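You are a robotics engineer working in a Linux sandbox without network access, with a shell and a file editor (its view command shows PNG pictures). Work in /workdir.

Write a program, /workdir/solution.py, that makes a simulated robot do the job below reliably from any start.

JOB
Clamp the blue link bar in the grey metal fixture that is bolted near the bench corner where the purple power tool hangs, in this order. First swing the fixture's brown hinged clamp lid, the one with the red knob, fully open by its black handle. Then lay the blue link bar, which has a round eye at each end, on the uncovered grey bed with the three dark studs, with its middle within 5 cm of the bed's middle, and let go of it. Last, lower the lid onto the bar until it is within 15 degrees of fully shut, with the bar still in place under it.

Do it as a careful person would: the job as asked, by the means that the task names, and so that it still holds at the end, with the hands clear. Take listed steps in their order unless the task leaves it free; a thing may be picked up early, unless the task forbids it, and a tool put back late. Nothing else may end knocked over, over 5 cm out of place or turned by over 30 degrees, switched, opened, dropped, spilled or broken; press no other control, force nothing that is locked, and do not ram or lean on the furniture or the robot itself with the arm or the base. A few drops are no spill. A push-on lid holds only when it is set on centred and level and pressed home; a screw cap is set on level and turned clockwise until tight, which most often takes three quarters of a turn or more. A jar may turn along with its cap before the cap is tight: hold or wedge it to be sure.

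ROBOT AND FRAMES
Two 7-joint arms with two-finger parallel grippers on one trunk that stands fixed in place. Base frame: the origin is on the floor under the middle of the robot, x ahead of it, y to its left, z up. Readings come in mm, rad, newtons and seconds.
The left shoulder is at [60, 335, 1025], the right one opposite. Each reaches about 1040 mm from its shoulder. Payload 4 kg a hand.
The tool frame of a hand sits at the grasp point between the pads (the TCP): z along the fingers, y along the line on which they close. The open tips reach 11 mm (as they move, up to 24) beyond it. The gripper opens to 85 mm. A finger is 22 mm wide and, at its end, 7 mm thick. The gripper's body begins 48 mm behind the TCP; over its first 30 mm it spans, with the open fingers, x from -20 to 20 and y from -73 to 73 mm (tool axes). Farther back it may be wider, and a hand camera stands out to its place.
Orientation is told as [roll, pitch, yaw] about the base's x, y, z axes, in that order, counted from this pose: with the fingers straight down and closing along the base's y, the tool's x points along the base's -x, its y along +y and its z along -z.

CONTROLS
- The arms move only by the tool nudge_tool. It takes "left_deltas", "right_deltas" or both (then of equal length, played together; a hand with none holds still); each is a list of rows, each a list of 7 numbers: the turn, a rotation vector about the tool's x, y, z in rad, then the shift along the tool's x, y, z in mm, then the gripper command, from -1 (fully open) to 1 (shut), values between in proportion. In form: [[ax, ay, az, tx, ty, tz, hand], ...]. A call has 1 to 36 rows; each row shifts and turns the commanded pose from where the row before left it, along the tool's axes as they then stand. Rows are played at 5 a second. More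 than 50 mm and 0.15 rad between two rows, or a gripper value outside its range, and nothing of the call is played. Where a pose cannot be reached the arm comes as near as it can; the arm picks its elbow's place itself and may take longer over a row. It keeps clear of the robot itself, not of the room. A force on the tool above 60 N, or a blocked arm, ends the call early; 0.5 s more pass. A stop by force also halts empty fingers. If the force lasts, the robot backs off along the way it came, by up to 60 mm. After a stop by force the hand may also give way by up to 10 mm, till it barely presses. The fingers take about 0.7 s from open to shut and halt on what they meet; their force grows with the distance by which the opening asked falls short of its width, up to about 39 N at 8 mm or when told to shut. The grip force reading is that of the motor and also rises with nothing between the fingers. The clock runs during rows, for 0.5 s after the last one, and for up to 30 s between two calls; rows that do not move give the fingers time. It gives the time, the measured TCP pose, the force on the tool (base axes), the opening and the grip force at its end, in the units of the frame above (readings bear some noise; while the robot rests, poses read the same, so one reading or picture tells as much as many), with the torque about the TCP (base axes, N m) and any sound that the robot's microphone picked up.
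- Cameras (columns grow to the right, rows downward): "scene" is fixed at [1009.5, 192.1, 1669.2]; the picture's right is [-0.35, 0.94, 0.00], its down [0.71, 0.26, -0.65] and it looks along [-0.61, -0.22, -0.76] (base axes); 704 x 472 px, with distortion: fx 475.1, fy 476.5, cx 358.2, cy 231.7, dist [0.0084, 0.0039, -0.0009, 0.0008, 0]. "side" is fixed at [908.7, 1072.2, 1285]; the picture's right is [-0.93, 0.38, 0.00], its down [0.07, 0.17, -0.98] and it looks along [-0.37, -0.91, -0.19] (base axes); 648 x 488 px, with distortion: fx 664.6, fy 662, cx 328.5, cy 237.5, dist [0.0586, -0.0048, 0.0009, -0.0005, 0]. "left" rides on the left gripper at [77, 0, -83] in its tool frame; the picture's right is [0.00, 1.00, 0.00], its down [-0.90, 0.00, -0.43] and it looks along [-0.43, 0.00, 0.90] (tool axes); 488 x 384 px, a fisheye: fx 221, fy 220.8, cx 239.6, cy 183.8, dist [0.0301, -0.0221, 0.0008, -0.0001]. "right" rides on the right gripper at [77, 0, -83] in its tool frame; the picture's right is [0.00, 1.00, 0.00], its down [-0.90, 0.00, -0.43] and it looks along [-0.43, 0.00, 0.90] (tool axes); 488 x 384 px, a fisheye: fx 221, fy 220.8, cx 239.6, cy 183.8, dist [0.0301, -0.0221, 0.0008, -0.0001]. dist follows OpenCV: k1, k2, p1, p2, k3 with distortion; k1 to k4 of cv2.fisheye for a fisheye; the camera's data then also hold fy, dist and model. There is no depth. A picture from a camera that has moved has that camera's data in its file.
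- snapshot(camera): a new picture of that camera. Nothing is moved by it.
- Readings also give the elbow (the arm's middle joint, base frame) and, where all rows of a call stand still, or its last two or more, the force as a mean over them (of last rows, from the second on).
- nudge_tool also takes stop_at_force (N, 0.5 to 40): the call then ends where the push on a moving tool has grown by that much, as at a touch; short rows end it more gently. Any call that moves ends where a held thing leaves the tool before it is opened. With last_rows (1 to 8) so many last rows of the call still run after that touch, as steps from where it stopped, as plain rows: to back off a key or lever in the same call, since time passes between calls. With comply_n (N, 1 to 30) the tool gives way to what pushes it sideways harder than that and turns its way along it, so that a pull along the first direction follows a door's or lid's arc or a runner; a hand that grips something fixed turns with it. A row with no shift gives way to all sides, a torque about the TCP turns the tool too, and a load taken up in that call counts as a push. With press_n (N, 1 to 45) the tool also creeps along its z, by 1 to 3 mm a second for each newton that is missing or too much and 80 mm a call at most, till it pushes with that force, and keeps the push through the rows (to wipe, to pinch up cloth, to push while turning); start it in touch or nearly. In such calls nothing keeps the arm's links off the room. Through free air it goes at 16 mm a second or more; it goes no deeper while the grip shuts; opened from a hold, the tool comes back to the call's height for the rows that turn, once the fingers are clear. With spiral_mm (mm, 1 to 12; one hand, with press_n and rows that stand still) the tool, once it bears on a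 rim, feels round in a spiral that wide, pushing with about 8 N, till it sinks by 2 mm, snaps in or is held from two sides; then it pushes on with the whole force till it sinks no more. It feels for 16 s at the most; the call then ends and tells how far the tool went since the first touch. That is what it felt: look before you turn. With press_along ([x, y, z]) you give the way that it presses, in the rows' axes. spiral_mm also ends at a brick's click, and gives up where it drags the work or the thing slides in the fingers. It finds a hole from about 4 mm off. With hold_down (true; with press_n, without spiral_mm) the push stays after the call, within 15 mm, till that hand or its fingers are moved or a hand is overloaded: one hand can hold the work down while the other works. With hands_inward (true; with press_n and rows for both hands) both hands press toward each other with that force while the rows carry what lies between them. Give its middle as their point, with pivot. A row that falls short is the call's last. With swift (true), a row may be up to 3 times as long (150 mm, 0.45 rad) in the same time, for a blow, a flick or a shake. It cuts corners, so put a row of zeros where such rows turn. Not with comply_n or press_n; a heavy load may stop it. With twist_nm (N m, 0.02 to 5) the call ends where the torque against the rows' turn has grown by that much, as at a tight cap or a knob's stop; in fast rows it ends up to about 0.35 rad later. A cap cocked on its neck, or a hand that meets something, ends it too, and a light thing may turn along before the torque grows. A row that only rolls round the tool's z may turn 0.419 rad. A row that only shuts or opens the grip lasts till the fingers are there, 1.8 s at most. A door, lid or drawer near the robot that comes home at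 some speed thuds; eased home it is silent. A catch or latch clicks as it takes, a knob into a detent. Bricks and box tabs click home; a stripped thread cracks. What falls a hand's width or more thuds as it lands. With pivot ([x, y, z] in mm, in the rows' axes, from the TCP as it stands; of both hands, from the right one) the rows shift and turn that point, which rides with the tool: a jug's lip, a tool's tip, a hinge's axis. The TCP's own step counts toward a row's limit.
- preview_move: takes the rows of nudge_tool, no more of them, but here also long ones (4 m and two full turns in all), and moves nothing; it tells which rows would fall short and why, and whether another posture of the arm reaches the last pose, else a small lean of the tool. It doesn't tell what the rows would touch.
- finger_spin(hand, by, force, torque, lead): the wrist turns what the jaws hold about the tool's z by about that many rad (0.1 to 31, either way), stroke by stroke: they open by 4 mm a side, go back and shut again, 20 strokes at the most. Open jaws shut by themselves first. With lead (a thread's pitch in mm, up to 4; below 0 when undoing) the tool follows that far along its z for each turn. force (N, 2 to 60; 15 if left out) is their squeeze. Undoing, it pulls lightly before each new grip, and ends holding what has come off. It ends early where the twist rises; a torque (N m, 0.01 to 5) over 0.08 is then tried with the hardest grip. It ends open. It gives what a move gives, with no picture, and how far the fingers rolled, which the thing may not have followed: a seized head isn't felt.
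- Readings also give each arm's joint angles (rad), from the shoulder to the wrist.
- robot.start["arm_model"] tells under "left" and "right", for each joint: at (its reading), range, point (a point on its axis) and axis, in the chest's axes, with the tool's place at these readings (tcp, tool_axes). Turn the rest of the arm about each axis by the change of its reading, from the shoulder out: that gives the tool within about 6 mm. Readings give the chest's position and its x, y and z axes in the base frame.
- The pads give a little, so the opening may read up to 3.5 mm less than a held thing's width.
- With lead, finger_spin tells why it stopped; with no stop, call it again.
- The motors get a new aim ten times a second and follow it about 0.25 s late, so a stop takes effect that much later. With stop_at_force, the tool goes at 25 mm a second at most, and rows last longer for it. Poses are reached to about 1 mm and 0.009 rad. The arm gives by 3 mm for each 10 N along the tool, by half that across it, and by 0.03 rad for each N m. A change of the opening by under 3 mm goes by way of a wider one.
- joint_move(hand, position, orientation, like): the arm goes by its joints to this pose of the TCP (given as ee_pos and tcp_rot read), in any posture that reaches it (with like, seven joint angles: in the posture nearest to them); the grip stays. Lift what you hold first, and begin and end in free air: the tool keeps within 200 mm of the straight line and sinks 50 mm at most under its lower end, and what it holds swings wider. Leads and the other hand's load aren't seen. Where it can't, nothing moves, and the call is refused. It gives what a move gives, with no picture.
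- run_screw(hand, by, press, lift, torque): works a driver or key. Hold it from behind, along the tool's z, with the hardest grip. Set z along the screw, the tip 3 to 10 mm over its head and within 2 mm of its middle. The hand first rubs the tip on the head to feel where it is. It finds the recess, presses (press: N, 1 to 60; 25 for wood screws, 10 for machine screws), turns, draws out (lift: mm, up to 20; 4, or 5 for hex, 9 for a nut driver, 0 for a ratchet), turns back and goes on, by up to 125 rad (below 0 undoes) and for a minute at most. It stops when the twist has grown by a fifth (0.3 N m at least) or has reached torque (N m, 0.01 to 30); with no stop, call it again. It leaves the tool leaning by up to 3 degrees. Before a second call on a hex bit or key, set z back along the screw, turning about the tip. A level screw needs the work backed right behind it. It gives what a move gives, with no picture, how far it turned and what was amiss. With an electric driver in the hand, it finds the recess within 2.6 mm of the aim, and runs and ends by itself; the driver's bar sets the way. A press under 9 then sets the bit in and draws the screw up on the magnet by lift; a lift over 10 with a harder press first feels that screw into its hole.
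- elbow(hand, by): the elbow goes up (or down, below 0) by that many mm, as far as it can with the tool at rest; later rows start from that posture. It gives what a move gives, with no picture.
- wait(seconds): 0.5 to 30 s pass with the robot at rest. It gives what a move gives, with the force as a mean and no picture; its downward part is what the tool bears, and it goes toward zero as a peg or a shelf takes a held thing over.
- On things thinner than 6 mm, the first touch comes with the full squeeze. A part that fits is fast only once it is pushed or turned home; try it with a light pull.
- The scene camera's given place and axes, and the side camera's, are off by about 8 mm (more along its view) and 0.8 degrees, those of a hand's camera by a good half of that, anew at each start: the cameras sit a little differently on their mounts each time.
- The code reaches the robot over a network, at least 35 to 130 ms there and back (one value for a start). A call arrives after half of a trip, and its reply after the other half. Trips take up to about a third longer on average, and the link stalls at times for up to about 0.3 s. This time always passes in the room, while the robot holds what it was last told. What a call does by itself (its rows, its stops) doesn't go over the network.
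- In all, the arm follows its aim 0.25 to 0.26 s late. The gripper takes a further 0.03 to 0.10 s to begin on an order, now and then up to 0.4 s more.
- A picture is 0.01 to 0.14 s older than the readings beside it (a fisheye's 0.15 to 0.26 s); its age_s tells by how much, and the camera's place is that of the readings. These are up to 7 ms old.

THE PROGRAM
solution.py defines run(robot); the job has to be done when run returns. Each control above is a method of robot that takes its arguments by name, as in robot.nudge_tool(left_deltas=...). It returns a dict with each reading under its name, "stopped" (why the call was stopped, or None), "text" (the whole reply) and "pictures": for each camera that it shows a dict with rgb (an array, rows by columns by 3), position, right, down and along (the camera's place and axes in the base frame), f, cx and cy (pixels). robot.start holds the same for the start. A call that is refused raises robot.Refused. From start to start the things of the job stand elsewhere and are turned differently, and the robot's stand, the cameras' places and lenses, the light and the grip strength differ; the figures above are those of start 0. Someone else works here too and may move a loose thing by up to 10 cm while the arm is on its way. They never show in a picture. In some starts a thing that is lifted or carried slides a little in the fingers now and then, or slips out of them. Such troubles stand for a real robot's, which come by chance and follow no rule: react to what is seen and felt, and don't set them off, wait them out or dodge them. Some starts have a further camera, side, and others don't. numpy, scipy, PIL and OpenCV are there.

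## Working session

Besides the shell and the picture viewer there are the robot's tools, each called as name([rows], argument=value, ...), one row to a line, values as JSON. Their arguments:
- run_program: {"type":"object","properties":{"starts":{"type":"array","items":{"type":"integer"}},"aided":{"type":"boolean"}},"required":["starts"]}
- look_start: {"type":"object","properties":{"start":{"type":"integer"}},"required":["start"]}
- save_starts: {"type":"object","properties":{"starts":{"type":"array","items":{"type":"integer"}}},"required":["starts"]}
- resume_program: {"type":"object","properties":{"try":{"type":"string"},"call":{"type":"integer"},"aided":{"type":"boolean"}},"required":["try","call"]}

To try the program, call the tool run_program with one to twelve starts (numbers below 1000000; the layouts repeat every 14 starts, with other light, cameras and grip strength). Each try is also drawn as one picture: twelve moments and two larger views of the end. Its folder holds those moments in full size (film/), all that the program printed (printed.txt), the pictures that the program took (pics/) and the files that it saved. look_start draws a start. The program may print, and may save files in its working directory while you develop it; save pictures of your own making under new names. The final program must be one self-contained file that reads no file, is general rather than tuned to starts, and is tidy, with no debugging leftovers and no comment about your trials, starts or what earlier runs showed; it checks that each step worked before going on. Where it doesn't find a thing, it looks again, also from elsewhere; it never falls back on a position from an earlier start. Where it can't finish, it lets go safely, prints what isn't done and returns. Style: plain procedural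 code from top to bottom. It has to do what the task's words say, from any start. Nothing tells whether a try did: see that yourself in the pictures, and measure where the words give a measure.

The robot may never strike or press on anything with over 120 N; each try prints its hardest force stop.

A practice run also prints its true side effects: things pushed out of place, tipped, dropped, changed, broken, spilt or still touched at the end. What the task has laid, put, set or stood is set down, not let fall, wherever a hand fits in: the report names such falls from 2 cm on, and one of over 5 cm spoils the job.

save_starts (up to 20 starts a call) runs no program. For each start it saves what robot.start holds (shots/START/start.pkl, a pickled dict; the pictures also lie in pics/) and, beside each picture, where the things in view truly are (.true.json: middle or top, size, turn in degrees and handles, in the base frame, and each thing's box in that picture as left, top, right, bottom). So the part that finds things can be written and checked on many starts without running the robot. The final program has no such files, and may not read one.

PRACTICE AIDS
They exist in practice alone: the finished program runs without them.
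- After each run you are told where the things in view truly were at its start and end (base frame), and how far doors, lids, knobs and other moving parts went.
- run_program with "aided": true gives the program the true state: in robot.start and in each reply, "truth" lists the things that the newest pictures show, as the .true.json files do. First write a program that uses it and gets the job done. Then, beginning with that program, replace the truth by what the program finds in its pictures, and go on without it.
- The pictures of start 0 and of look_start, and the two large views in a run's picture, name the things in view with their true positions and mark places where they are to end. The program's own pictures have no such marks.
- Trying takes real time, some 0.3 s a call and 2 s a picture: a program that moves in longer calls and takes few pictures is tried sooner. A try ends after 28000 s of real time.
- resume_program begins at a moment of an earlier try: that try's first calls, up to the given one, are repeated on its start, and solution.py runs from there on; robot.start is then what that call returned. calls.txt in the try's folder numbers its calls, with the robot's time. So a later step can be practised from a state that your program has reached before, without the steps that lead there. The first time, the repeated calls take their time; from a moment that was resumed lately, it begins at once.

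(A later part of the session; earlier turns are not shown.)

```bash
cd /workdir; ls; ls w; cat w/p_head.py; cat w/p_arm.py
```

```text
pics
runs
shots
solution.py
start0
w
cam.py
crops.py
dbg.py
e1.py
e2.py
e3.py
e4.py
lib.py
mont.py
o.png
o1.png
p_arm.py
p_head.py
p_plan.py
t1.py
t2.py
t3.py
import cv2
import numpy as np
from scipy.ndimage import map_coordinates
from scipy.optimize import least_squares, minimize
from scipy.spatial.transform import Rotation

X, Y, Z = np.eye(3)
DOWN = np.diag([-1.0, 1.0, -1.0])

now = {}      # newest readings
aim = {}      # pose last commanded to each hand
grip = {}     # gripper command last given to each hand
arm = {}      # shoulder, link lengths and wrist sense of each arm
mount = {}    # measured error of each hand camera's mount


class Unfinished(Exception):
    """The job cannot be carried on."""


# ---------------------------------------------------------------- geometry

def unit(a):
    return np.asarray(a, float) / np.linalg.norm(a)


def turn(axis, degrees):
    return Rotation.from_rotvec(unit(axis) * np.radians(degrees)).as_matrix()


def wrap(degrees):
    return (degrees + 180.0) % 360.0 - 180.0


def angle_about(axis, a, b):
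    """Signed angle from a to b, seen along axis."""
    a, b = a - axis * (a @ axis), b - axis * (b @ axis)
    return np.degrees(np.arctan2(axis @ np.cross(a, b), a @ b))


def rigid(position, axes):
    pose = np.eye(4)
    pose[:3, :3], pose[:3, 3] = axes, position
    return pose


def place(pose, points):
    return np.asarray(points, float) @ pose[:3, :3].T + pose[:3, 3]


def shifted(pose, by):
    return rigid(pose[:3, 3] + by, pose[:3, :3])


def axes_of(yaw, tilt=np.zeros(3)):
    """Tool axes: straight down, leaned by a rotation vector, then turned about the vertical."""
    return turn(Z, yaw) @ Rotation.from_rotvec(tilt).as_matrix() @ DOWN


def yaw_and_tilt(axes):
    """The inverse of axes_of."""
    x, y, z, w = Rotation.from_matrix(axes @ DOWN).as_quat()
    yaw = np.degrees(2 * np.arctan2(z, w))
    return yaw, Rotation.from_matrix(turn(Z, -yaw) @ axes @ DOWN).as_rotvec()


# ---------------------------------------------------------------- arms

def read_arms(start):
    chest = rigid(start["chest position"], np.array(start["chest axes"]).T)
    for hand, model in start["arm_model"].items():
        shoulder, elbow, wrist = place(chest, [model["point"][i] for i in (1, 3, 5)])
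        arm[hand] = {"shoulder": shoulder,
                     "upper": np.linalg.norm(elbow - shoulder),
                     "fore": np.linalg.norm(wrist - elbow),
                     "hand": np.linalg.norm(place(chest, model["tcp"]) - wrist),
                     "sense": np.sign(np.dot(model["axis"][6], model["tool_axes"][2]))}
        aim[hand] = tool(hand)
        grip[hand] = -1.0


def tool(hand):
    axes = Rotation.from_euler("xyz", now[hand + "_tcp_rot"]).as_matrix() @ DOWN
    return rigid(now[hand + "_ee_pos"], axes)


def force(hand):
    return np.array(now[hand + "_contact_force"])


def posture(hand, pose):
    """Wrist, elbow and spare reach of the arm, with its elbow up."""
    a = arm[hand]
    wrist = pose[:3, 3] - a["hand"] * pose[:3, 2]
    span = np.linalg.norm(wrist - a["shoulder"])
    out = (wrist - a["shoulder"]) / span
    along = min((span ** 2 + a["upper"] ** 2 - a["fore"] ** 2) / (2 * span), a["upper"])
    elbow = a["shoulder"] + along * out + np.sqrt(a["upper"] ** 2 - along ** 2) * unit(Z - out * out[2])
    return wrist, elbow, a["upper"] + a["fore"] - span


def spin_of(hand, pose):
    """Turn of the last joint away from the middle of its range."""
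    wrist, elbow, _ = posture(hand, pose)
    return angle_about(pose[:3, 2], wrist - elbow, pose[:3, 0])


def in_reach(hand, pose, spare=8.0):
    wrist, elbow, left_over = posture(hand, pose)
    return left_over >= spare and unit(wrist - elbow) @ pose[:3, 2] > np.cos(np.radians(110))


def lean_to_reach(hand, pose, about=None):
    """The pose, leaned away from the shoulder about a point just as far as the reach needs."""
    about = pose[:3, 3] if about is None else about
    axis = np.cross(about - arm[hand]["shoulder"], Z)
    for degrees in np.arange(0.0, 70.0, 0.5):
        leaned = rigid(about, turn(axis, degrees)) @ shifted(pose, -about)
        if in_reach(hand, leaned):
            return leaned
    return pose


def play(robot, hand, path, **options):
    """Run the tool through poses; false if it was stopped or fell short."""
    rows = []
    for pose in path:
        step = np.linalg.inv(aim[hand]) @ pose
        rotation = Rotation.from_matrix(step[:3, :3]).as_rotvec()
        parts = int(max(np.linalg.norm(rotation) / 0.14, np.linalg.norm(step[:3, 3]) / 45)) + 1
        for k in range(parts):
            shift = Rotation.from_rotvec(-rotation * k / parts).apply(step[:3, 3] / parts)
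            rows.append([float(x) for x in (*rotation / parts, *shift, grip[hand])])
        aim[hand] = pose
    for first in range(0, len(rows), 36):
        now.update(robot.nudge_tool(**{hand + "_deltas": rows[first:first + 36]}, **options))
        DEBUG(hand, len(rows), options)
        if now["stopped"] or "out of reach" in now["text"]:
            aim[hand] = tool(hand)
            return False
    return True


def line(hand, goal, mm):
    """Poses on the straight way to goal; the wrist spins the way that its range allows."""
    start = aim[hand]
    yaw, tilt = yaw_and_tilt(start[:3, :3])
    goal_yaw, goal_tilt = yaw_and_tilt(goal[:3, :3])
    swing = wrap(goal_yaw - yaw)
    spin = spin_of(hand, goal) - arm[hand]["sense"] * np.degrees(now[hand + "_joint angles"][6])
    if abs(swing + spin) > 180:
        swing -= 360 * np.sign(swing + spin)
    way = goal[:3, 3] - start[:3, 3]
    turning = np.hypot(swing, np.degrees(np.linalg.norm(goal_tilt - tilt)))
    count = int(max(np.linalg.norm(way) / mm, turning / min(7.0, 0.3 * mm))) + 1
    return [rigid(start[:3, 3] + k * way, axes_of(yaw + k * swing, tilt + k * (goal_tilt - tilt)))
            for k in np.arange(1, count + 1) / count]


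def travel(robot, hand, goal, mm=30.0):
    """Move through free air, leaning where the reach needs it; false if the goal was missed."""
    goal = lean_to_reach(hand, goal)
    for _ in range(3):
        aim[hand] = tool(hand)
        play(robot, hand, [lean_to_reach(hand, pose) for pose in line(hand, goal, mm)])
        miss = np.linalg.inv(goal) @ tool(hand)
        if np.linalg.norm(miss[:3, 3]) < 6 and Rotation.from_matrix(miss[:3, :3]).magnitude() < 0.04:
            return True
        if now["stopped"]:
            break
    return False


def feel(robot, hand, goal, newtons, mm=3.0):
    """Move slowly to goal; true if the tool was stopped twice at one place on the way."""
    stop = np.full(3, np.inf)
    for _ in range(6):
        play(robot, hand, line(hand, goal, mm), stop_at_force=newtons)
        if not now["stopped"]:
            return False
        if np.linalg.norm(tool(hand)[:3, 3] - stop) < 1.5:
            break
        stop = tool(hand)[:3, 3]
    return True


def set_fingers(robot, hand, width):
    grip[hand] = float(np.clip(1 - width / 42.5, -1, 1))
    play(robot, hand, [aim[hand]])
    play(robot, hand, [aim[hand]] * 2)
    return now[hand + "_width"]
```

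```bash
cd /workdir; cat w/p_plan.py; cat w/dbg.py; cat w/e4.py; cat w/cam.py; cat w/mont.py
```

```text
# ---------------------------------------------------------------- planning

CAMERA = np.array([77.0, 0.0, -83.0])
BENCH = rigid([0, 0, -42], np.eye(3))
SLOPE = rigid([0, 0, 0], turn(Y, -20))
BED = SLOPE @ rigid([0, 0, -7.5], np.eye(3))
OPEN = 95.0
SOLID_BLOCKS = [[(49, 0, -100), (215, 155, -8)], [(180, 0, -20), (215, 200, 25)], [(120, 160, 10), (205, 197, 60)],
                [(-22, -3, -45), (49, 147, 0)], [(-22, -3, 0), (22, 147, 22)]]
LID_BLOCKS = [[(0, -12, -3), (190, 135, 50)], [(0, 120, -3), (60, 147, 15)]]
FEET_BLOCKS = [[(50, 150, -42), (200, 192, -28)]]


def lid_turn(degrees):
    return rigid([0, 0, 0], turn(-Y, degrees))


def tip_length(width):
    """How far the finger tips stand beyond the TCP at an opening."""
    return 24 - 13 * (width / 85) ** 2.7


def view_pose(hand, target, distance, spin, lean=np.eye(3)):
    """Tool pose from which the hand camera sees target clear of the fingers."""
    axes = lean @ axes_of(angle_about(Z, -X, target - arm[hand]["shoulder"]) + spin)
    sight = turn(Y, -12) @ Z
    return lean_to_reach(hand, rigid(target - axes @ (CAMERA + distance * sight), axes), target)


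def clearance(hand, pose, width, fixture):
    """Least room between the hand or forearm and the open fixture or the bench."""
    side = width / 2
    balls = np.array([(0, sign * (side + y), z, radius) for sign in (-1, 1)
                      for y, z, radius in ((3, 14, 9), (7, -10, 13), (14, -35, 17), (14, -65, 22))]
                     + [(0, 0, -72, 27), (0, 0, -115, 44), (77, 0, -92, 27), (0, 0, -170, 60), (0, 0, -240, 50)])
    wrist, elbow, _ = posture(hand, pose)
    centres = np.vstack([place(pose, balls[:, :3]), np.linspace(wrist, elbow, 5)])
    radii = np.append(balls[:, 3], [58] * 5)
    above_bench = place(np.linalg.inv(fixture @ BENCH), centres)[:, 2] - radii
    room = above_bench[radii > 15].min()
    for frame, blocks in ((SLOPE, SOLID_BLOCKS), (lid_turn(OPEN) @ SLOPE, LID_BLOCKS), (np.eye(4), FEET_BLOCKS)):
        local = place(np.linalg.inv(fixture @ frame), centres)
        for low, high in blocks:
            gaps = np.linalg.norm(local - np.clip(local, low, high), axis=1) - radii
            room = min(room, gaps.min())
    return room


def bar_grasp(along, flip, pitch, roll=0.0, skew=0.0):
    """Tool pose in the bar's frame with the finger tips just above the bar's underside, and the opening."""
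    width = 38 + 0.8 * abs(skew)
    axes = turn(Z, skew) @ turn(X, roll) @ turn(Y, pitch) @ axes_of(flip)
    height = 2.5 + 11 * abs(axes[2, 0]) + (width / 2 + 7) * abs(axes[2, 1])
    return rigid([along, 0, height] - tip_length(width) * axes[:, 2], axes), width


def choose_grasp(bar, fixture):
    """The most upright grasp of the bar's shaft that is in reach and clear of the fixture."""
    choices = [(abs(along - 10) / 15 + abs(pitch) / 10 + abs(roll) / 2 + abs(skew) / 7
                + 3 * (abs(pitch) > 15 or roll != 0), along, pitch, roll, skew)
               for along in (10, 0, -10, -25) for pitch in range(-55, 56, 5)
               for roll in (0, -4, 4, -8, 8, -12, 12) for skew in (0, -10, 10, -20, 20, -30, 30, -40, 40)
               if along + 28 * np.tan(np.radians(pitch)) < 24]
    for _, along, pitch, roll, skew in sorted(choices):
        found = []
        for flip in (0, 180):
            grasp, width = bar_grasp(along, flip, pitch, roll, skew)
            pose = bar @ grasp
            if (in_reach("left", shifted(pose, 15 * bar[:3, 2])) and abs(spin_of("left", pose)) < 140
                    and clearance("left", pose, width, fixture) > 1):
                found.append((abs(spin_of("left", pose)), flip, pose, width))
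        if found:
            _, flip, pose, width = min(found, key=lambda item: item[0])
            print('GRASP', along, flip, pitch, roll, skew, round(clearance("left", pose, width, fixture)))
            return pose, width, bar_grasp(along, flip, pitch)[0], abs(pitch) <= 15
    return None

import pickle, builtins
def print(*a):
    with open('log.txt','a') as f: builtins.print(*a,file=f)
def thing(name, r=None):
    return next((o for o in (r or now).get('truth',[]) if o['name']==name),None)
def DEBUG(hand,n,options):
    t=tool(hand); m=np.linalg.inv(aim[hand])@t
    ex=[l[:150] for l in now['text'].split('\n') if not l.startswith(('left_','right_','chest','time')) and 'joints allow' not in l]
    print(f"  {hand[0]} {n} t{now['time']} p{np.round(t[:3,3],1).tolist()} e{np.round(t[:3,3]-aim[hand][:3,3],1).tolist()} a{np.degrees(Rotation.from_matrix(m[:3,:3]).magnitude()):.1f} F{now[hand+'_contact_force']} M{now[hand+'_moment']} w{now[hand+'_width']} spin{spin_of(hand,t):.0f}/{arm[hand]['sense']*np.degrees(now[hand+'_joint angles'][6]):.0f}",options or '',ex or '')
def save(robot,cam,name):
    r=robot.snapshot(camera=cam)
    pickle.dump({'pic':r['pictures'][cam],'truth':r.get('truth'),'now':{k:v for k,v in now.items() if k not in('pictures','text')},'tool':tool(cam) if cam in arm else None},open(name+'.pkl','wb'))
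    return r
PRESS=10
cnt=[0]
def look_bar(robot,tag,F):
    cnt[0]+=1
    r=save(robot,'left',f'{tag}{cnt[0]:02d}')
    b=thing('link arm',r)
    if b is None: b=thing('link arm',robot.snapshot(camera='scene'))
    print('BAR',tag,b['centre'],b['yaw'],b['tilt'],np.round(place(np.linalg.inv(F),b['centre'])))
    return rigid(np.array(b['centre'])-7*Z,turn(Z,b['yaw']))
def swing(robot,F,a0,a1,newtons):
    G=np.linalg.inv(F@lid_turn(a0))@aim['right']; G0=np.linalg.inv(F@lid_turn(a0))@tool('right')
    sign=np.sign(a1-a0); led=a0; last=None
    for k in range(25):
        left=abs(a1-led)
        if left<0.1: break
        near=left<27
        n=int(min(left,9 if near else 12)/(0.75 if near else 3)+0.5) or 1
        angles=np.linspace(led,led+sign*min(left,9 if near else 12),n+1)[1:]
        ok=play(robot,'right',[F@lid_turn(a)@G for a in angles],stop_at_force=newtons if near else 25)
        t=np.linalg.inv(F)@tool('right'); a=angle_about(-Y,G0[:3,3],t[:3,3]); led=angles[-1]
        if not ok:
            led=a; G=np.linalg.inv(F@lid_turn(a))@aim['right']
        f=(F@lid_turn(a))[:3,:3].T@force('right'); r=unit(G[:3,3]*[1,0,1])
        print('LID',round(a,1),(thing('near fixture clamp') or {}).get('now'),'rad',round(f@r,1),'tan',round(f@np.cross(-Y,r),1),'v',round(f[1],1),ok)
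        G=shifted(G,0.15*(r*(f@r)+Y*f[1]))
        if not ok:
            if last is not None and abs(a-last)<1: break
            last=a
    return a
def pick(robot,F,Q):
    for k in range(4):
        travel(robot,'left',view_pose('left',Q[:3,3],220,0)); Q=look_bar(robot,'c',F)
        g=choose_grasp(Q,F)
        if g is None: print('NO GRASP'); return None
        pose,width,K,upright=g
        set_fingers(robot,'left',width)
        for h in (70,22):
            travel(robot,'left',shifted(pose,h*Z),30 if h>50 else 12); Q2=look_bar(robot,'c',F)
            if np.abs(Q2-Q)[:3,3].max()>4: break
        else:
            print('touch',feel(robot,'left',shifted(pose,-16*Z),4),tool('left')[2,3]-pose[2,3])
            play(robot,'left',[shifted(aim['left'],(2-pose[2,2]*(tip_length(20)-tip_length(width)))*Z)]); look_bar(robot,'c',F)
            w=set_fingers(robot,'left',0); look_bar(robot,'d',F)
            if w>10: return K,upright
            set_fingers(robot,'left',width)
        Q=Q2
        travel(robot,'left',shifted(tool('left'),70*Z))
def run(robot):
    now.update(robot.start); read_arms(robot.start)
    F=rigid(thing('near fixture clamp')['pivot'],turn(Z,-45)); B=F@BED
    bar=thing('link arm'); Q=rigid(bar['centre'],turn(Z,bar['yaw']))
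    lpark=rigid([330,330,1200],axes_of(90)); rpark=rigid([330,-330,1200],axes_of(-90))
    travel(robot,'left',lpark)
    travel(robot,'right',shifted(tool('right'),Z*(1200-tool('right')[2,3])))
    T=place(F,[80,70,60])
    for i,s in enumerate((90,0,-90)):
        travel(robot,'right',view_pose('right',T,260,s)); save(robot,'right',f'a{i}')
    G=rigid([51.6,3.5,100],turn(Y,43)@DOWN)
    travel(robot,'right',F@rigid([30,3.5,200],DOWN))
    set_fingers(robot,'right',60)
    travel(robot,'right',F@shifted(G,[-25,0,55])); save(robot,'right','a3')
    print(feel(robot,'right',F@G,8,5))
    set_fingers(robot,'right',0)
    swing(robot,F,0,112,12)
    set_fingers(robot,'right',60)
    H=tool('right')
    travel(robot,'right',shifted(H,F[:3,:3]@[-15,0,60]))
    travel(robot,'right',F@rigid([-120,-60,230],DOWN))
    travel(robot,'right',rpark); save(robot,'scene','s0')
    T=place(B,[117,75,0])
    travel(robot,'left',rigid(place(F,[0,120,270]),lpark[:3,:3]))
    for i,s in enumerate((-90,0,90)):
        travel(robot,'left',view_pose('left',T,250,s,B[:3,:3]@F[:3,:3].T)); save(robot,'left',f'b{i}')
    travel(robot,'left',rigid(place(F,[40,290,200]),tool('left')[:3,:3]))
    for k in range(3):
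        g=pick(robot,F,Q)
        if g is None: return
        K,upright=g
        if upright:
            travel(robot,'left',shifted(tool('left'),40*Z),10); look_bar(robot,'d',F)
            gate=F@rigid([40,290,55],SLOPE[:3,:3]@turn(Z,90))@K
            travel(robot,'left',rigid(gate[:3,3],tool('left')[:3,:3]),15)
            travel(robot,'left',gate,20); look_bar(robot,'d',F)
            if now['left_width']>10: break
        else:
            travel(robot,'left',shifted(tool('left'),30*Z),10); look_bar(robot,'d',F)
            Q=F@BENCH@rigid([25,265,0],turn(Z,0 if K[0,2]>0 else 180))
            travel(robot,'left',shifted(Q@K,30*Z),15); look_bar(robot,'d',F)
            print('touch',feel(robot,'left',shifted(Q@K,-16*Z),5),tool('left')[2,3]-(Q@K)[2,3])
        set_fingers(robot,'left',38)
        travel(robot,'left',shifted(tool('left'),70*Z),12)
        Q=look_bar(robot,'c',F)
    onbed=lambda e,v,n: B@rigid([e,v,n],turn(Z,90))@K
    travel(robot,'left',onbed(78,82,35),15); look_bar(robot,'d',F)
    travel(robot,'left',onbed(117,82,25),15); look_bar(robot,'d',F); save(robot,'scene','s1')
    print('touch',feel(robot,'left',onbed(117,82,-16),6)); print('AT',(np.linalg.inv(B)@tool('left')@np.linalg.inv(K))[:3,3])
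    look_bar(robot,'d',F)
    set_fingers(robot,'left',32)
    travel(robot,'left',shifted(tool('left'),40*B[:3,2]),8);look_bar(robot,'e',F)
    set_fingers(robot,'left',85)
    travel(robot,'left',shifted(tool('left'),60*B[:3,2]));look_bar(robot,'e',F)
    travel(robot,'left',view_pose('left',T,250,0,B[:3,:3]@F[:3,:3].T));look_bar(robot,'e',F)
    travel(robot,'left',rigid(place(F,[40,290,240]),tool('left')[:3,:3]))
    travel(robot,'left',lpark); save(robot,'scene','s2')
    travel(robot,'right',F@rigid([-120,-60,230],DOWN))
    travel(robot,'right',shifted(H,F[:3,:3]@[-15,0,60])); save(robot,'right','f0')
    print(feel(robot,'right',H,8,5)); set_fingers(robot,'right',0)
    swing(robot,F,95,-12,PRESS)
    set_fingers(robot,'right',60)
    travel(robot,'right',shifted(tool('right'),F[:3,:3]@[-25,0,55]))
    travel(robot,'right',F@rigid([30,3.5,200],DOWN))
    T=place(F,[80,70,60])
    for i,s in enumerate((90,0)):
        travel(robot,'right',view_pose('right',T,260,s)); save(robot,'right',f'g{i}')
    travel(robot,'right',rpark); save(robot,'scene','s3')
import numpy as np, cv2, pickle
Z=np.array([0,0,1.])
def cmat(pic): return np.array([pic['right'],pic['down'],pic['along']],float)
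def project(pic, pts):
    c=(np.asarray(pts,float)-pic['position'])@cmat(pic).T
    k=pic['dist']
    if pic['model']=='fisheye':
        r=np.maximum(np.hypot(c[...,0],c[...,1]),1e-9); t=np.arctan2(r,c[...,2]); t2=t*t
        s=t*(1+t2*(k[0]+t2*(k[1]+t2*(k[2]+t2*k[3]))))/r
        x,y=c[...,0]*s,c[...,1]*s
    else:
        a,b=c[...,0]/c[...,2],c[...,1]/c[...,2]; r2=a*a+b*b
        s=1+r2*(k[0]+r2*(k[1]+r2*k[4]))
        x=a*s+2*k[2]*a*b+k[3]*(r2+2*a*a); y=b*s+k[2]*(r2+2*b*b)+2*k[3]*a*b
    return np.stack([pic['f']*x+pic['cx'],pic['fy']*y+pic['cy']],-1)
def rays(pic, px):
    px=np.asarray(px,float).reshape(-1,1,2)
    K=np.array([[pic['f'],0,pic['cx']],[0,pic['fy'],pic['cy']],[0,0,1.]])
    d=np.asarray(pic['dist'],float)
    n=(cv2.fisheye.undistortPoints(px,K,d) if pic['model']=='fisheye' else cv2.undistortPoints(px,K,d)).reshape(-1,2)
    r=np.column_stack([n,np.ones(len(n))])@cmat(pic)
    return r/np.linalg.norm(r,axis=1,keepdims=True)
def tri(obs):
    A=np.zeros((3,3));b=np.zeros(3)
    for pic,px in obs:
        d=rays(pic,px)[0];M=np.eye(3)-np.outer(d,d);A+=M;b+=M@pic['position']
    X=np.linalg.solve(A,b)
    return X,[round(float(np.linalg.norm(project(pic,X)-px)),1) for pic,px in obs]
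def ortho(pic,o,a,b,ra,rb,k):
    A,B=np.meshgrid(np.arange(ra[0],ra[1],1/k),np.arange(rb[0],rb[1],1/k))
    px=project(pic,o+A[...,None]*a+B[...,None]*b).astype(np.float32)
    return cv2.remap(pic['rgb'],px[...,0],px[...,1],cv2.INTER_CUBIC)
def L(d,n): return pickle.load(open(f'/workdir/runs/{d}/{n}.pkl','rb'))['pic']
import sys,pickle,cv2,numpy as np
d=sys.argv[1]; k=float(sys.argv[2]); cols=int(sys.argv[3]); ims=[]
for n in sys.argv[4:]:
    im=pickle.load(open(f'{d}/{n}.pkl','rb'))['pic']['rgb'][:,:,::-1] if not n.endswith('png') else cv2.imread(f'{d}/{n}')
    ims.append(cv2.resize(im,None,fx=k,fy=k,interpolation=cv2.INTER_CUBIC))
h=max(i.shape[0] for i in ims); w=max(i.shape[1] for i in ims)
while len(ims)%cols: ims.append(np.zeros((1,1,3),np.uint8))
ims=[np.pad(i,((0,h-i.shape[0]),(0,w-i.shape[1]),(0,0))) for i in ims]
cv2.imwrite('w/o.png',np.vstack([np.hstack(ims[i:i+cols]) for i in range(0,len(ims),cols)]))
```

```bash
cd /workdir; ls runs runs/006_start12; cat runs/006_start12/log.txt | cut -c1-260
```

```text
runs:
002_start0
003_start1
004_start0
005_start0
005_start3
006_start1
006_start10
006_start11
006_start12
006_start5
006_start7

runs/006_start12:
a0.pkl
a1.pkl
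a2.pkl
a3.pkl
b0.pkl
b1.pkl
b2.pkl
c01.pkl
c02.pkl
c03.pkl
c04.pkl
c08.pkl
c09.pkl
c10.pkl
c11.pkl
c12.pkl
c16.pkl
c17.pkl
c18.pkl
c19.pkl
c20.pkl
calls.txt
d05.pkl
d06.pkl
d07.pkl
d13.pkl
d14.pkl
d15.pkl
film
film.png
log.txt
pics
printed.txt
s0.pkl
solution.py
  l 13 t3.2 p[330.4, 330.3, 1199.8] e[0.4, 0.3, -0.2] a0.3 F[0.9, -0.7, 0.4] M[-0.03, 0.03, 0.0] w85.0 spin89/92  
  r 2 t4.3 p[417.8, -190.8, 1199.4] e[-1.0, -1.2, -0.6] a0.0 F[1.0, -1.0, 0.7] M[-0.01, -0.03, -0.01] w85.3 spin-158/-153  
  r 9 t6.7 p[575.0, -68.0, 1173.4] e[0.6, 2.4, 0.7] a0.1 F[0.4, 0.8, -0.1] M[0.01, 0.06, -0.01] w85.3 spin-92/-89  
  r 13 t10.0 p[549.2, -60.4, 1172.3] e[0.9, -1.6, 0.4] a0.2 F[0.8, -0.4, -0.5] M[0.01, 0.01, 0.02] w85.3 spin-0/-0  
  r 13 t13.4 p[551.8, -30.3, 1171.5] e[0.0, 0.2, -1.2] a0.2 F[-0.5, -0.3, 0.6] M[-0.02, 0.0, 0.02] w85.3 spin92/89  
  r 28 t19.8 p[492.8, -56.7, 1142.4] e[-0.9, -2.0, 0.4] a0.3 F[0.5, 0.7, 0.3] M[0.01, -0.02, 0.01] w85.3 spin-102/-96  
  r 1 t21.0 p[492.5, -56.1, 1142.4] e[-1.2, -1.4, 0.4] a0.3 F[0.5, 0.3, -0.2] M[-0.01, 0.0, 0.01] w60.4 spin-102/-95  
  r 2 t22.0 p[492.5, -56.2, 1142.3] e[-1.2, -1.5, 0.3] a0.3 F[0.2, -0.5, 0.4] M[0.02, -0.01, -0.01] w60.4 spin-102/-95  
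  r 7 t24.0 p[492.1, -50.5, 1097.3] e[0.8, 1.8, 0.3] a0.0 F[0.4, 0.2, -0.3] M[-0.04, -0.02, -0.01] w60.4 spin-116/-105  
  r 13 t27.3 p[510.1, -70.1, 1041.6] e[1.1, -0.1, -0.4] a0.1 F[0.1, 0.0, -0.5] M[-0.03, 0.0, 0.0] w60.4 spin-122/-110 {'stop_at_force': 8} 
False
  r 1 t28.6 p[510.0, -70.1, 1042.0] e[1.0, -0.1, 0.0] a0.1 F[0.7, -0.3, 0.8] M[-0.12, 0.03, -0.05] w29.4 spin-122/-110  
  r 2 t29.6 p[510.0, -70.1, 1042.0] e[1.0, -0.1, 0.0] a0.2 F[-0.8, -1.1, 0.8] M[-0.06, 0.04, 0.01] w29.4 spin-122/-110  
  r 4 t31.1 p[500.4, -60.3, 1047.2] e[6.9, -5.8, -3.3] a1.0 F[7.8, -8.6, -5.6] M[-0.03, -0.22, -0.18] w29.4 spin-118/-106 {'stop_at_force': 25} 
LID 7.5 6.6 rad -1.3 tan -12.8 v -0.6 True
  r 4 t32.6 p[484.7, -44.6, 1052.7] e[7.7, -6.5, -1.4] a1.2 F[7.5, -9.4, -2.4] M[-0.02, -0.25, -0.11] w29.4 spin-111/-100 {'stop_at_force': 25} 
LID 19.2 18.1 rad -0.7 tan -12.2 v -1.3 True
  r 4 t34.3 p[467.0, -26.7, 1053.7] e[6.7, -5.0, 0.8] a1.1 F[6.0, -7.2, -0.1] M[0.17, -0.27, -0.01] w29.4 spin-101/-92 {'stop_at_force': 25} 
LID 32.1 30.8 rad -0.9 tan -9.3 v -0.8 True
  r 4 t35.8 p[450.4, -10.3, 1049.4] e[6.2, -4.5, 2.5] a1.2 F[6.1, -7.3, 3.1] M[-0.07, -0.26, -0.03] w29.4 spin-90/-82 {'stop_at_force': 25} 
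LID 44.3 42.8 rad 0.2 tan -10.0 v -0.8 True
  r 4 t37.4 p[434.5, 5.4, 1040.1] e[5.2, -3.5, 3.8] a1.1 F[4.3, -6.9, 4.0] M[0.03, -0.28, 0.0] w29.4 spin-78/-72 {'stop_at_force': 25} 
LID 56.7 55.3 rad -0.4 tan -8.9 v -1.8 True
  r 4 t38.9 p[420.2, 19.9, 1025.9] e[4.0, -1.7, 4.3] a0.6 F[1.8, -5.0, 5.6] M[-0.06, -0.25, 0.0] w29.4 spin-68/-62 {'stop_at_force': 25} 
LID 69.3 68.0 rad 0.9 tan -7.3 v -2.3 True
  r 4 t40.5 p[408.3, 31.7, 1007.2] e[3.0, -0.3, 3.6] a0.8 F[1.9, -2.7, 5.3] M[-0.09, -0.17, 0.02] w29.4 spin-58/-54 {'stop_at_force': 25} 
LID 82.2 80.6 rad 0.4 tan -6.2 v -0.6 True
  r 4 t42.0 p[399.7, 40.5, 985.4] e[2.1, 0.9, 2.6] a0.8 F[1.1, -1.3, 4.8] M[-0.07, -0.15, 0.11] w29.4 spin-50/-47 {'stop_at_force': 25} 
LID 95.0 93.5 rad 0.3 tan -5.1 v -0.1 True
  r 12 t44.5 p[399.2, 41.0, 981.1] e[5.2, -2.2, 15.2] a3.2 F[-0.9, -0.4, -0.4] M[0.11, -0.21, 0.21] w29.4 spin-47/-45 {'stop_at_force': 12} ["stopped in row 9 (right hand): the force on the tool changed by as much as was asked; the commanded pose now lies on t
LID 97.1 95.0 rad 0.2 tan 0.5 v -0.9 False
  r 12 t46.4 p[399.2, 40.9, 980.3] e[3.5, -3.4, 16.0] a4.8 F[0.7, -2.2, 1.5] M[-0.08, 0.2, -0.02] w29.4 spin-46/-44 {'stop_at_force': 12} ["stopped in row 7 (right hand): the force on the tool changed by as much as was asked; the commanded pose now lies on the
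LID 97.5 95.0 rad -1.4 tan -2.1 v -1.1 False
  r 1 t47.6 p[398.2, 42.8, 981.0] e[-1.0, 1.9, 0.7] a0.5 F[-0.4, 0.0, 0.0] M[-0.04, 0.0, 0.01] w60.1 spin-47/-45  
  r 2 t48.6 p[398.2, 42.7, 981.1] e[-1.0, 1.8, 0.8] a0.5 F[0.2, 0.0, -0.5] M[-0.01, -0.04, 0.01] w60.1 spin-47/-45  
  r 3 t49.8 p[386.9, 51.0, 1040.2] e[-0.7, -2.3, -0.9] a0.1 F[0.0, -0.9, 0.2] M[-0.03, 0.01, 0.0] w60.1 spin-53/-51  
  r 10 t52.6 p[341.0, 7.5, 1173.4] e[-1.7, 1.1, 1.4] a0.2 F[0.4, 0.6, 0.2] M[0.0, 0.01, 0.01] w59.6 spin-84/-80  
  r 12 t55.8 p[330.8, -329.2, 1197.1] e[0.8, 0.8, -2.9] a0.2 F[1.0, -0.2, 0.6] M[-0.01, 0.0, 0.01] w59.8 spin-88/-89  
  l 12 t59.7 p[556.2, 50.3, 1213.2] e[1.3, 1.4, 1.2] a0.2 F[0.7, 0.4, -0.7] M[0.01, -0.01, -0.01] w85.0 spin60/57  
  l 6 t62.3 p[576.8, -3.5, 1124.4] e[-1.7, -0.0, -1.1] a0.3 F[0.1, 0.1, 0.4] M[0.02, 0.0, -0.01] w85.0 spin96/87  
  l 14 t65.8 p[544.9, -11.0, 1117.8] e[0.5, -1.3, -0.5] a0.3 F[0.3, -0.6, 0.3] M[0.01, 0.04, -0.01] w85.0 spin3/1  
  l 14 t69.4 p[548.8, -43.7, 1127.8] e[0.3, -0.2, -0.3] a0.4 F[0.6, 0.1, 0.6] M[0.01, 0.03, 0.0] w85.0 spin-89/-86  
  l 9 t71.9 p[703.0, 142.0, 1144.4] e[-0.3, 1.2, 2.4] a0.2 F[-0.4, 0.8, -0.3] M[-0.02, -0.05, 0.0] w85.0 spin-67/-65  
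  l 10 t74.7 p[813.7, 244.9, 1023.7] e[0.8, 0.4, 0.6] a0.2 F[0.5, 0.7, -0.1] M[0.01, 0.01, -0.01] w85.0 spin-0/2  
BAR c [883.0, 236.0, 907.0] -132.0 0 [100. 484. -35.]
GRASP 0 0 35 0 -10 38
  l 1 t76.3 p[813.6, 244.9, 1023.6] e[0.7, 0.4, 0.5] a0.3 F[0.0, -0.6, 0.1] M[0.04, 0.01, 0.0] w46.4 spin-0/2  
  l 2 t77.3 p[813.6, 244.8, 1023.5] e[0.7, 0.3, 0.4] a0.3 F[0.4, 0.5, 0.3] M[0.0, -0.03, 0.0] w46.4 spin-0/2  
  l 8 t79.7 p[872.7, 228.8, 994.8] e[-0.6, 0.4, -1.6] a0.3 F[-0.1, 0.5, 0.2] M[0.0, -0.01, 0.02] w46.4 spin-58/-53  
BAR c [883.0, 236.0, 907.0] -132.0 0 [100. 484. -35.]
  l 4 t81.2 p[873.3, 228.1, 949.0] e[0.0, -0.3, 0.6] a0.3 F[0.4, -0.2, -0.3] M[-0.03, 0.05, -0.02] w46.4 spin-60/-54  
BAR c [883.0, 236.0, 907.0] -132.0 0 [100. 484. -35.]
  l 13 t84.3 p[873.8, 227.5, 924.2] e[0.5, -0.9, 13.8] a0.6 F[-1.1, -0.3, 0.2] M[0.02, 0.03, 0.0] w46.4 spin-62/-55 {'stop_at_force': 4} ["stopped in row 12 (left hand): the force on the tool changed by as much as was asked; the commanded pose now lies on the 
  l 5 t85.5 p[873.6, 227.3, 924.0] e[0.3, -1.1, 13.6] a0.2 F[0.2, -0.4, 1.5] M[-0.06, 0.02, -0.01] w46.4 spin-61/-55 {'stop_at_force': 4} ["stopped in row 3 (left hand): the force on the tool changed by as much as was asked; the commanded pose now lies on the 
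touch True -2.439798907629438
  l 1 t86.3 p[873.9, 228.7, 927.7] e[0.3, 1.4, -0.1] a0.1 F[-0.4, -0.2, 0.7] M[-0.05, 0.0, 0.01] w46.4 spin-61/-55  
BAR c [883.0, 236.0, 907.0] -132.0 0 [100. 484. -35.]
  l 1 t87.7 p[873.6, 227.8, 927.7] e[0.0, 0.5, -0.1] a0.1 F[-0.3, -1.1, 0.7] M[-0.05, 0.09, 0.01] w20.5 spin-61/-55  
  l 2 t88.7 p[873.5, 227.9, 927.7] e[-0.1, 0.6, -0.1] a0.1 F[-0.4, 0.1, -0.3] M[-0.03, 0.09, 0.02] w20.5 spin-61/-55  
BAR d [884.0, 236.0, 907.0] -141.0 0 [100. 485. -35.]
  l 4 t90.2 p[873.9, 227.8, 957.4] e[0.4, -0.1, -0.3] a0.2 F[-0.2, 0.1, -0.4] M[-0.01, 0.02, 0.02] w20.5 spin-59/-54  
BAR d [884.0, 236.0, 937.0] -141.0 1 [100. 485.  -5.]
  l 19 t94.8 p[666.6, 141.9, 958.9] e[0.7, -0.9, 1.6] a0.3 F[-0.3, -0.6, -0.6] M[0.01, 0.01, 0.02] w20.5 spin64/34  
BAR d [675.0, 133.0, 938.0] 136.0 0 [ 25. 264.  -4.]
  l 16 t98.3 p[666.9, 141.2, 927.8] e[1.0, -1.6, 16.5] a0.5 F[-0.2, 0.5, 0.9] M[0.0, -0.04, -0.01] w20.5 spin70/34 {'stop_at_force': 5} ["stopped in row 13 (left hand): the force on the tool changed by as much as was asked; the commanded pose now lies on the r
  l 6 t99.5 p[666.6, 141.4, 927.8] e[0.7, -1.4, 16.5] a0.4 F[-0.7, 0.4, -0.6] M[-0.05, -0.07, -0.02] w20.5 spin70/34 {'stop_at_force': 5} ["stopped in row 3 (left hand): the force on the tool changed by as much as was asked; the commanded pose now lies on the 
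touch True 0.5424238437109352
  l 1 t100.5 p[666.7, 141.3, 927.7] e[0.1, -0.1, -0.1] a0.0 F[0.0, -0.1, 0.9] M[0.0, -0.01, 0.0] w38.4 spin70/34  
  l 2 t101.5 p[666.7, 141.3, 927.8] e[0.1, -0.1, 0.0] a0.0 F[0.2, 0.0, 0.8] M[-0.02, -0.01, -0.02] w38.4 spin70/34  
  l 6 t103.5 p[666.6, 141.8, 998.0] e[-0.1, 0.5, 0.2] a0.6 F[0.4, -0.2, -0.3] M[-0.02, 0.04, -0.02] w38.4 spin58/33  
BAR c [676.0, 132.0, 907.0] 136.0 0 [ 27. 264. -35.]
  l 7 t105.6 p[647.3, 139.7, 1032.1] e[1.0, -2.1, -0.1] a0.2 F[-0.1, 0.4, -0.5] M[0.0, -0.01, 0.0] w38.4 spin-0/-4  
BAR c [676.0, 132.0, 907.0] 136.0 0 [ 27. 264. -35.]
GRASP 10 0 0 0 0 42
  l 1 t106.6 p[647.5, 139.8, 1031.9] e[1.2, -2.0, -0.3] a0.2 F[-1.4, -1.1, 0.1] M[-0.01, 0.0, 0.05] w38.4 spin-0/-4  
  l 2 t107.6 p[647.5, 139.8, 1032.0] e[1.2, -2.0, -0.2] a0.2 F[0.1, 0.4, 0.6] M[-0.02, 0.03, 0.02] w38.4 spin-0/-4  
  l 4 t109.0 p[668.5, 141.4, 995.5] e[-0.3, 2.5, 0.5] a0.4 F[0.8, -0.7, 0.6] M[0.04, 0.01, 0.02] w38.4 spin26/21  
BAR c [676.0, 132.0, 907.0] 136.0 0 [ 27. 264. -35.]
  l 5 t110.7 p[669.0, 137.2, 946.5] e[0.2, -1.7, -0.5] a0.1 F[0.4, -0.1, 0.3] M[0.03, -0.01, 0.01] w38.4 spin26/20  
BAR c [676.0, 132.0, 907.0] 136.0 0 [ 27. 264. -35.]
  l 13 t113.6 p[668.7, 138.1, 922.7] e[-0.1, -0.8, 13.7] a0.1 F[0.0, -0.6, 0.5] M[0.01, -0.03, 0.02] w38.4 spin26/20 {'stop_at_force': 4} ["stopped in row 11 (left hand): the force on the tool changed by as much as was asked; the commanded pose now lies on the
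  l 5 t114.8 p[668.6, 138.1, 922.7] e[-0.2, -0.8, 13.7] a0.1 F[-0.8, -0.2, 0.0] M[0.03, 0.0, -0.02] w38.4 spin26/20 {'stop_at_force': 4} ["stopped in row 3 (left hand): the force on the tool changed by as much as was asked; the commanded pose now lies on the r
touch True -2.3211369306172855
  l 1 t115.6 p[668.7, 137.9, 926.3] e[0.1, -0.2, 0.4] a0.1 F[-0.8, 0.3, -0.1] M[0.0, 0.03, 0.01] w38.4 spin26/20  
BAR c [676.0, 132.0, 907.0] 136.0 0 [ 27. 264. -35.]
  l 1 t116.9 p[668.7, 137.9, 926.2] e[0.1, -0.2, 0.3] a0.1 F[0.3, 0.6, 0.4] M[0.0, -0.04, 0.03] w21.0 spin26/20  
  l 2 t117.9 p[668.7, 137.9, 926.2] e[0.1, -0.2, 0.3] a0.1 F[-0.1, 0.6, 0.0] M[0.0, 0.03, -0.03] w21.0 spin26/20  
BAR d [676.0, 132.0, 907.0] 137.0 0 [ 27. 264. -35.]
  l 5 t119.7 p[668.7, 139.2, 966.3] e[0.0, 1.3, 0.1] a0.1 F[0.2, -0.6, 0.2] M[0.02, 0.0, 0.0] w19.0 spin26/21  
BAR d [652.0, 117.0, 908.0] 148.0 1 [ 21. 237. -34.]
  l 5 t120.8 p[673.5, 140.9, 973.7] e[-30.9, -13.0, -46.8] a1.5 F[-0.3, 0.2, 0.3] M[-0.03, -0.03, 0.0] w0.0 spin27/22  ['stopped in row 2 (left hand): the held thing left the tool; the commanded pose is now the measured one']
  l 16 t124.6 p[704.2, 153.3, 1020.1] e[-0.2, -0.6, -0.4] a0.3 F[0.0, -0.6, 0.4] M[0.04, 0.0, 0.03] w0.0 spin128/110  
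BAR d [653.0, 117.0, 907.0] 147.0 0 [ 21. 238. -35.]
  l 1 t126.0 p[704.2, 153.4, 1019.7] e[-0.2, -0.5, -0.8] a0.2 F[-0.1, 0.8, 0.2] M[0.01, 0.0, 0.0] w38.3 spin128/110  
  l 2 t127.0 p[704.2, 153.4, 1019.8] e[-0.2, -0.5, -0.7] a0.2 F[0.4, 1.2, 0.5] M[0.02, 0.06, 0.01] w38.3 spin128/110  
  l 6 t128.8 p[704.4, 153.5, 1089.6] e[0.2, 0.1, -0.2] a0.1 F[0.3, -1.1, -0.3] M[-0.03, -0.03, -0.02] w38.3 spin125/112  
BAR c [653.0, 117.0, 907.0] 147.0 0 [ 21. 238. -35.]
  l 17 t132.9 p[624.3, 129.1, 1033.5] e[0.6, 1.3, 1.3] a0.2 F[0.2, 1.2, 0.3] M[-0.03, 0.02, -0.01] w38.3 spin0/-5  
BAR c [653.0, 117.0, 907.0] 147.0 0 [ 21. 238. -35.]
GRASP 10 0 0 0 0 29
  l 1 t133.9 p[624.3, 128.9, 1033.5] e[0.6, 1.1, 1.3] a0.2 F[0.2, 0.0, 0.0] M[0.01, 0.02, 0.04] w38.3 spin0/-5  
  l 2 t134.9 p[624.3, 128.9, 1033.5] e[0.6, 1.1, 1.3] a0.3 F[-0.5, -0.2, -0.2] M[0.02, 0.01, 0.01] w38.3 spin0/-5  
  l 2 t136.0 p[643.5, 121.2, 994.9] e[-1.1, -1.2, -0.1] a0.6 F[0.1, -0.9, -0.1] M[0.01, 0.01, 0.04] w38.3 spin13/7  
BAR c [653.0, 117.0, 907.0] 147.0 0 [ 21. 238. -35.]
  l 4 t137.5 p[646.3, 122.7, 944.5] e[1.7, 0.3, -2.5] a0.3 F[-0.1, -0.3, 0.6] M[0.03, -0.01, 0.01] w38.3 spin13/7  
BAR c [589.0, 80.0, 907.0] 147.0 0 [  2. 166. -35.]
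  l 3 t138.8 p[645.4, 123.3, 1015.8] e[-0.9, 0.6, 1.3] a0.0 F[-0.3, -0.2, -0.7] M[-0.01, 0.03, 0.02] w38.3 spin13/8  
  l 4 t140.3 p[560.2, 92.6, 1033.1] e[-0.7, -1.0, 0.9] a0.4 F[0.7, 0.5, 0.0] M[-0.01, 0.02, -0.01] w38.3 spin-0/-6  
BAR c [589.0, 80.0, 907.0] 147.0 0 [  2. 166. -35.]
NO GRASP
```

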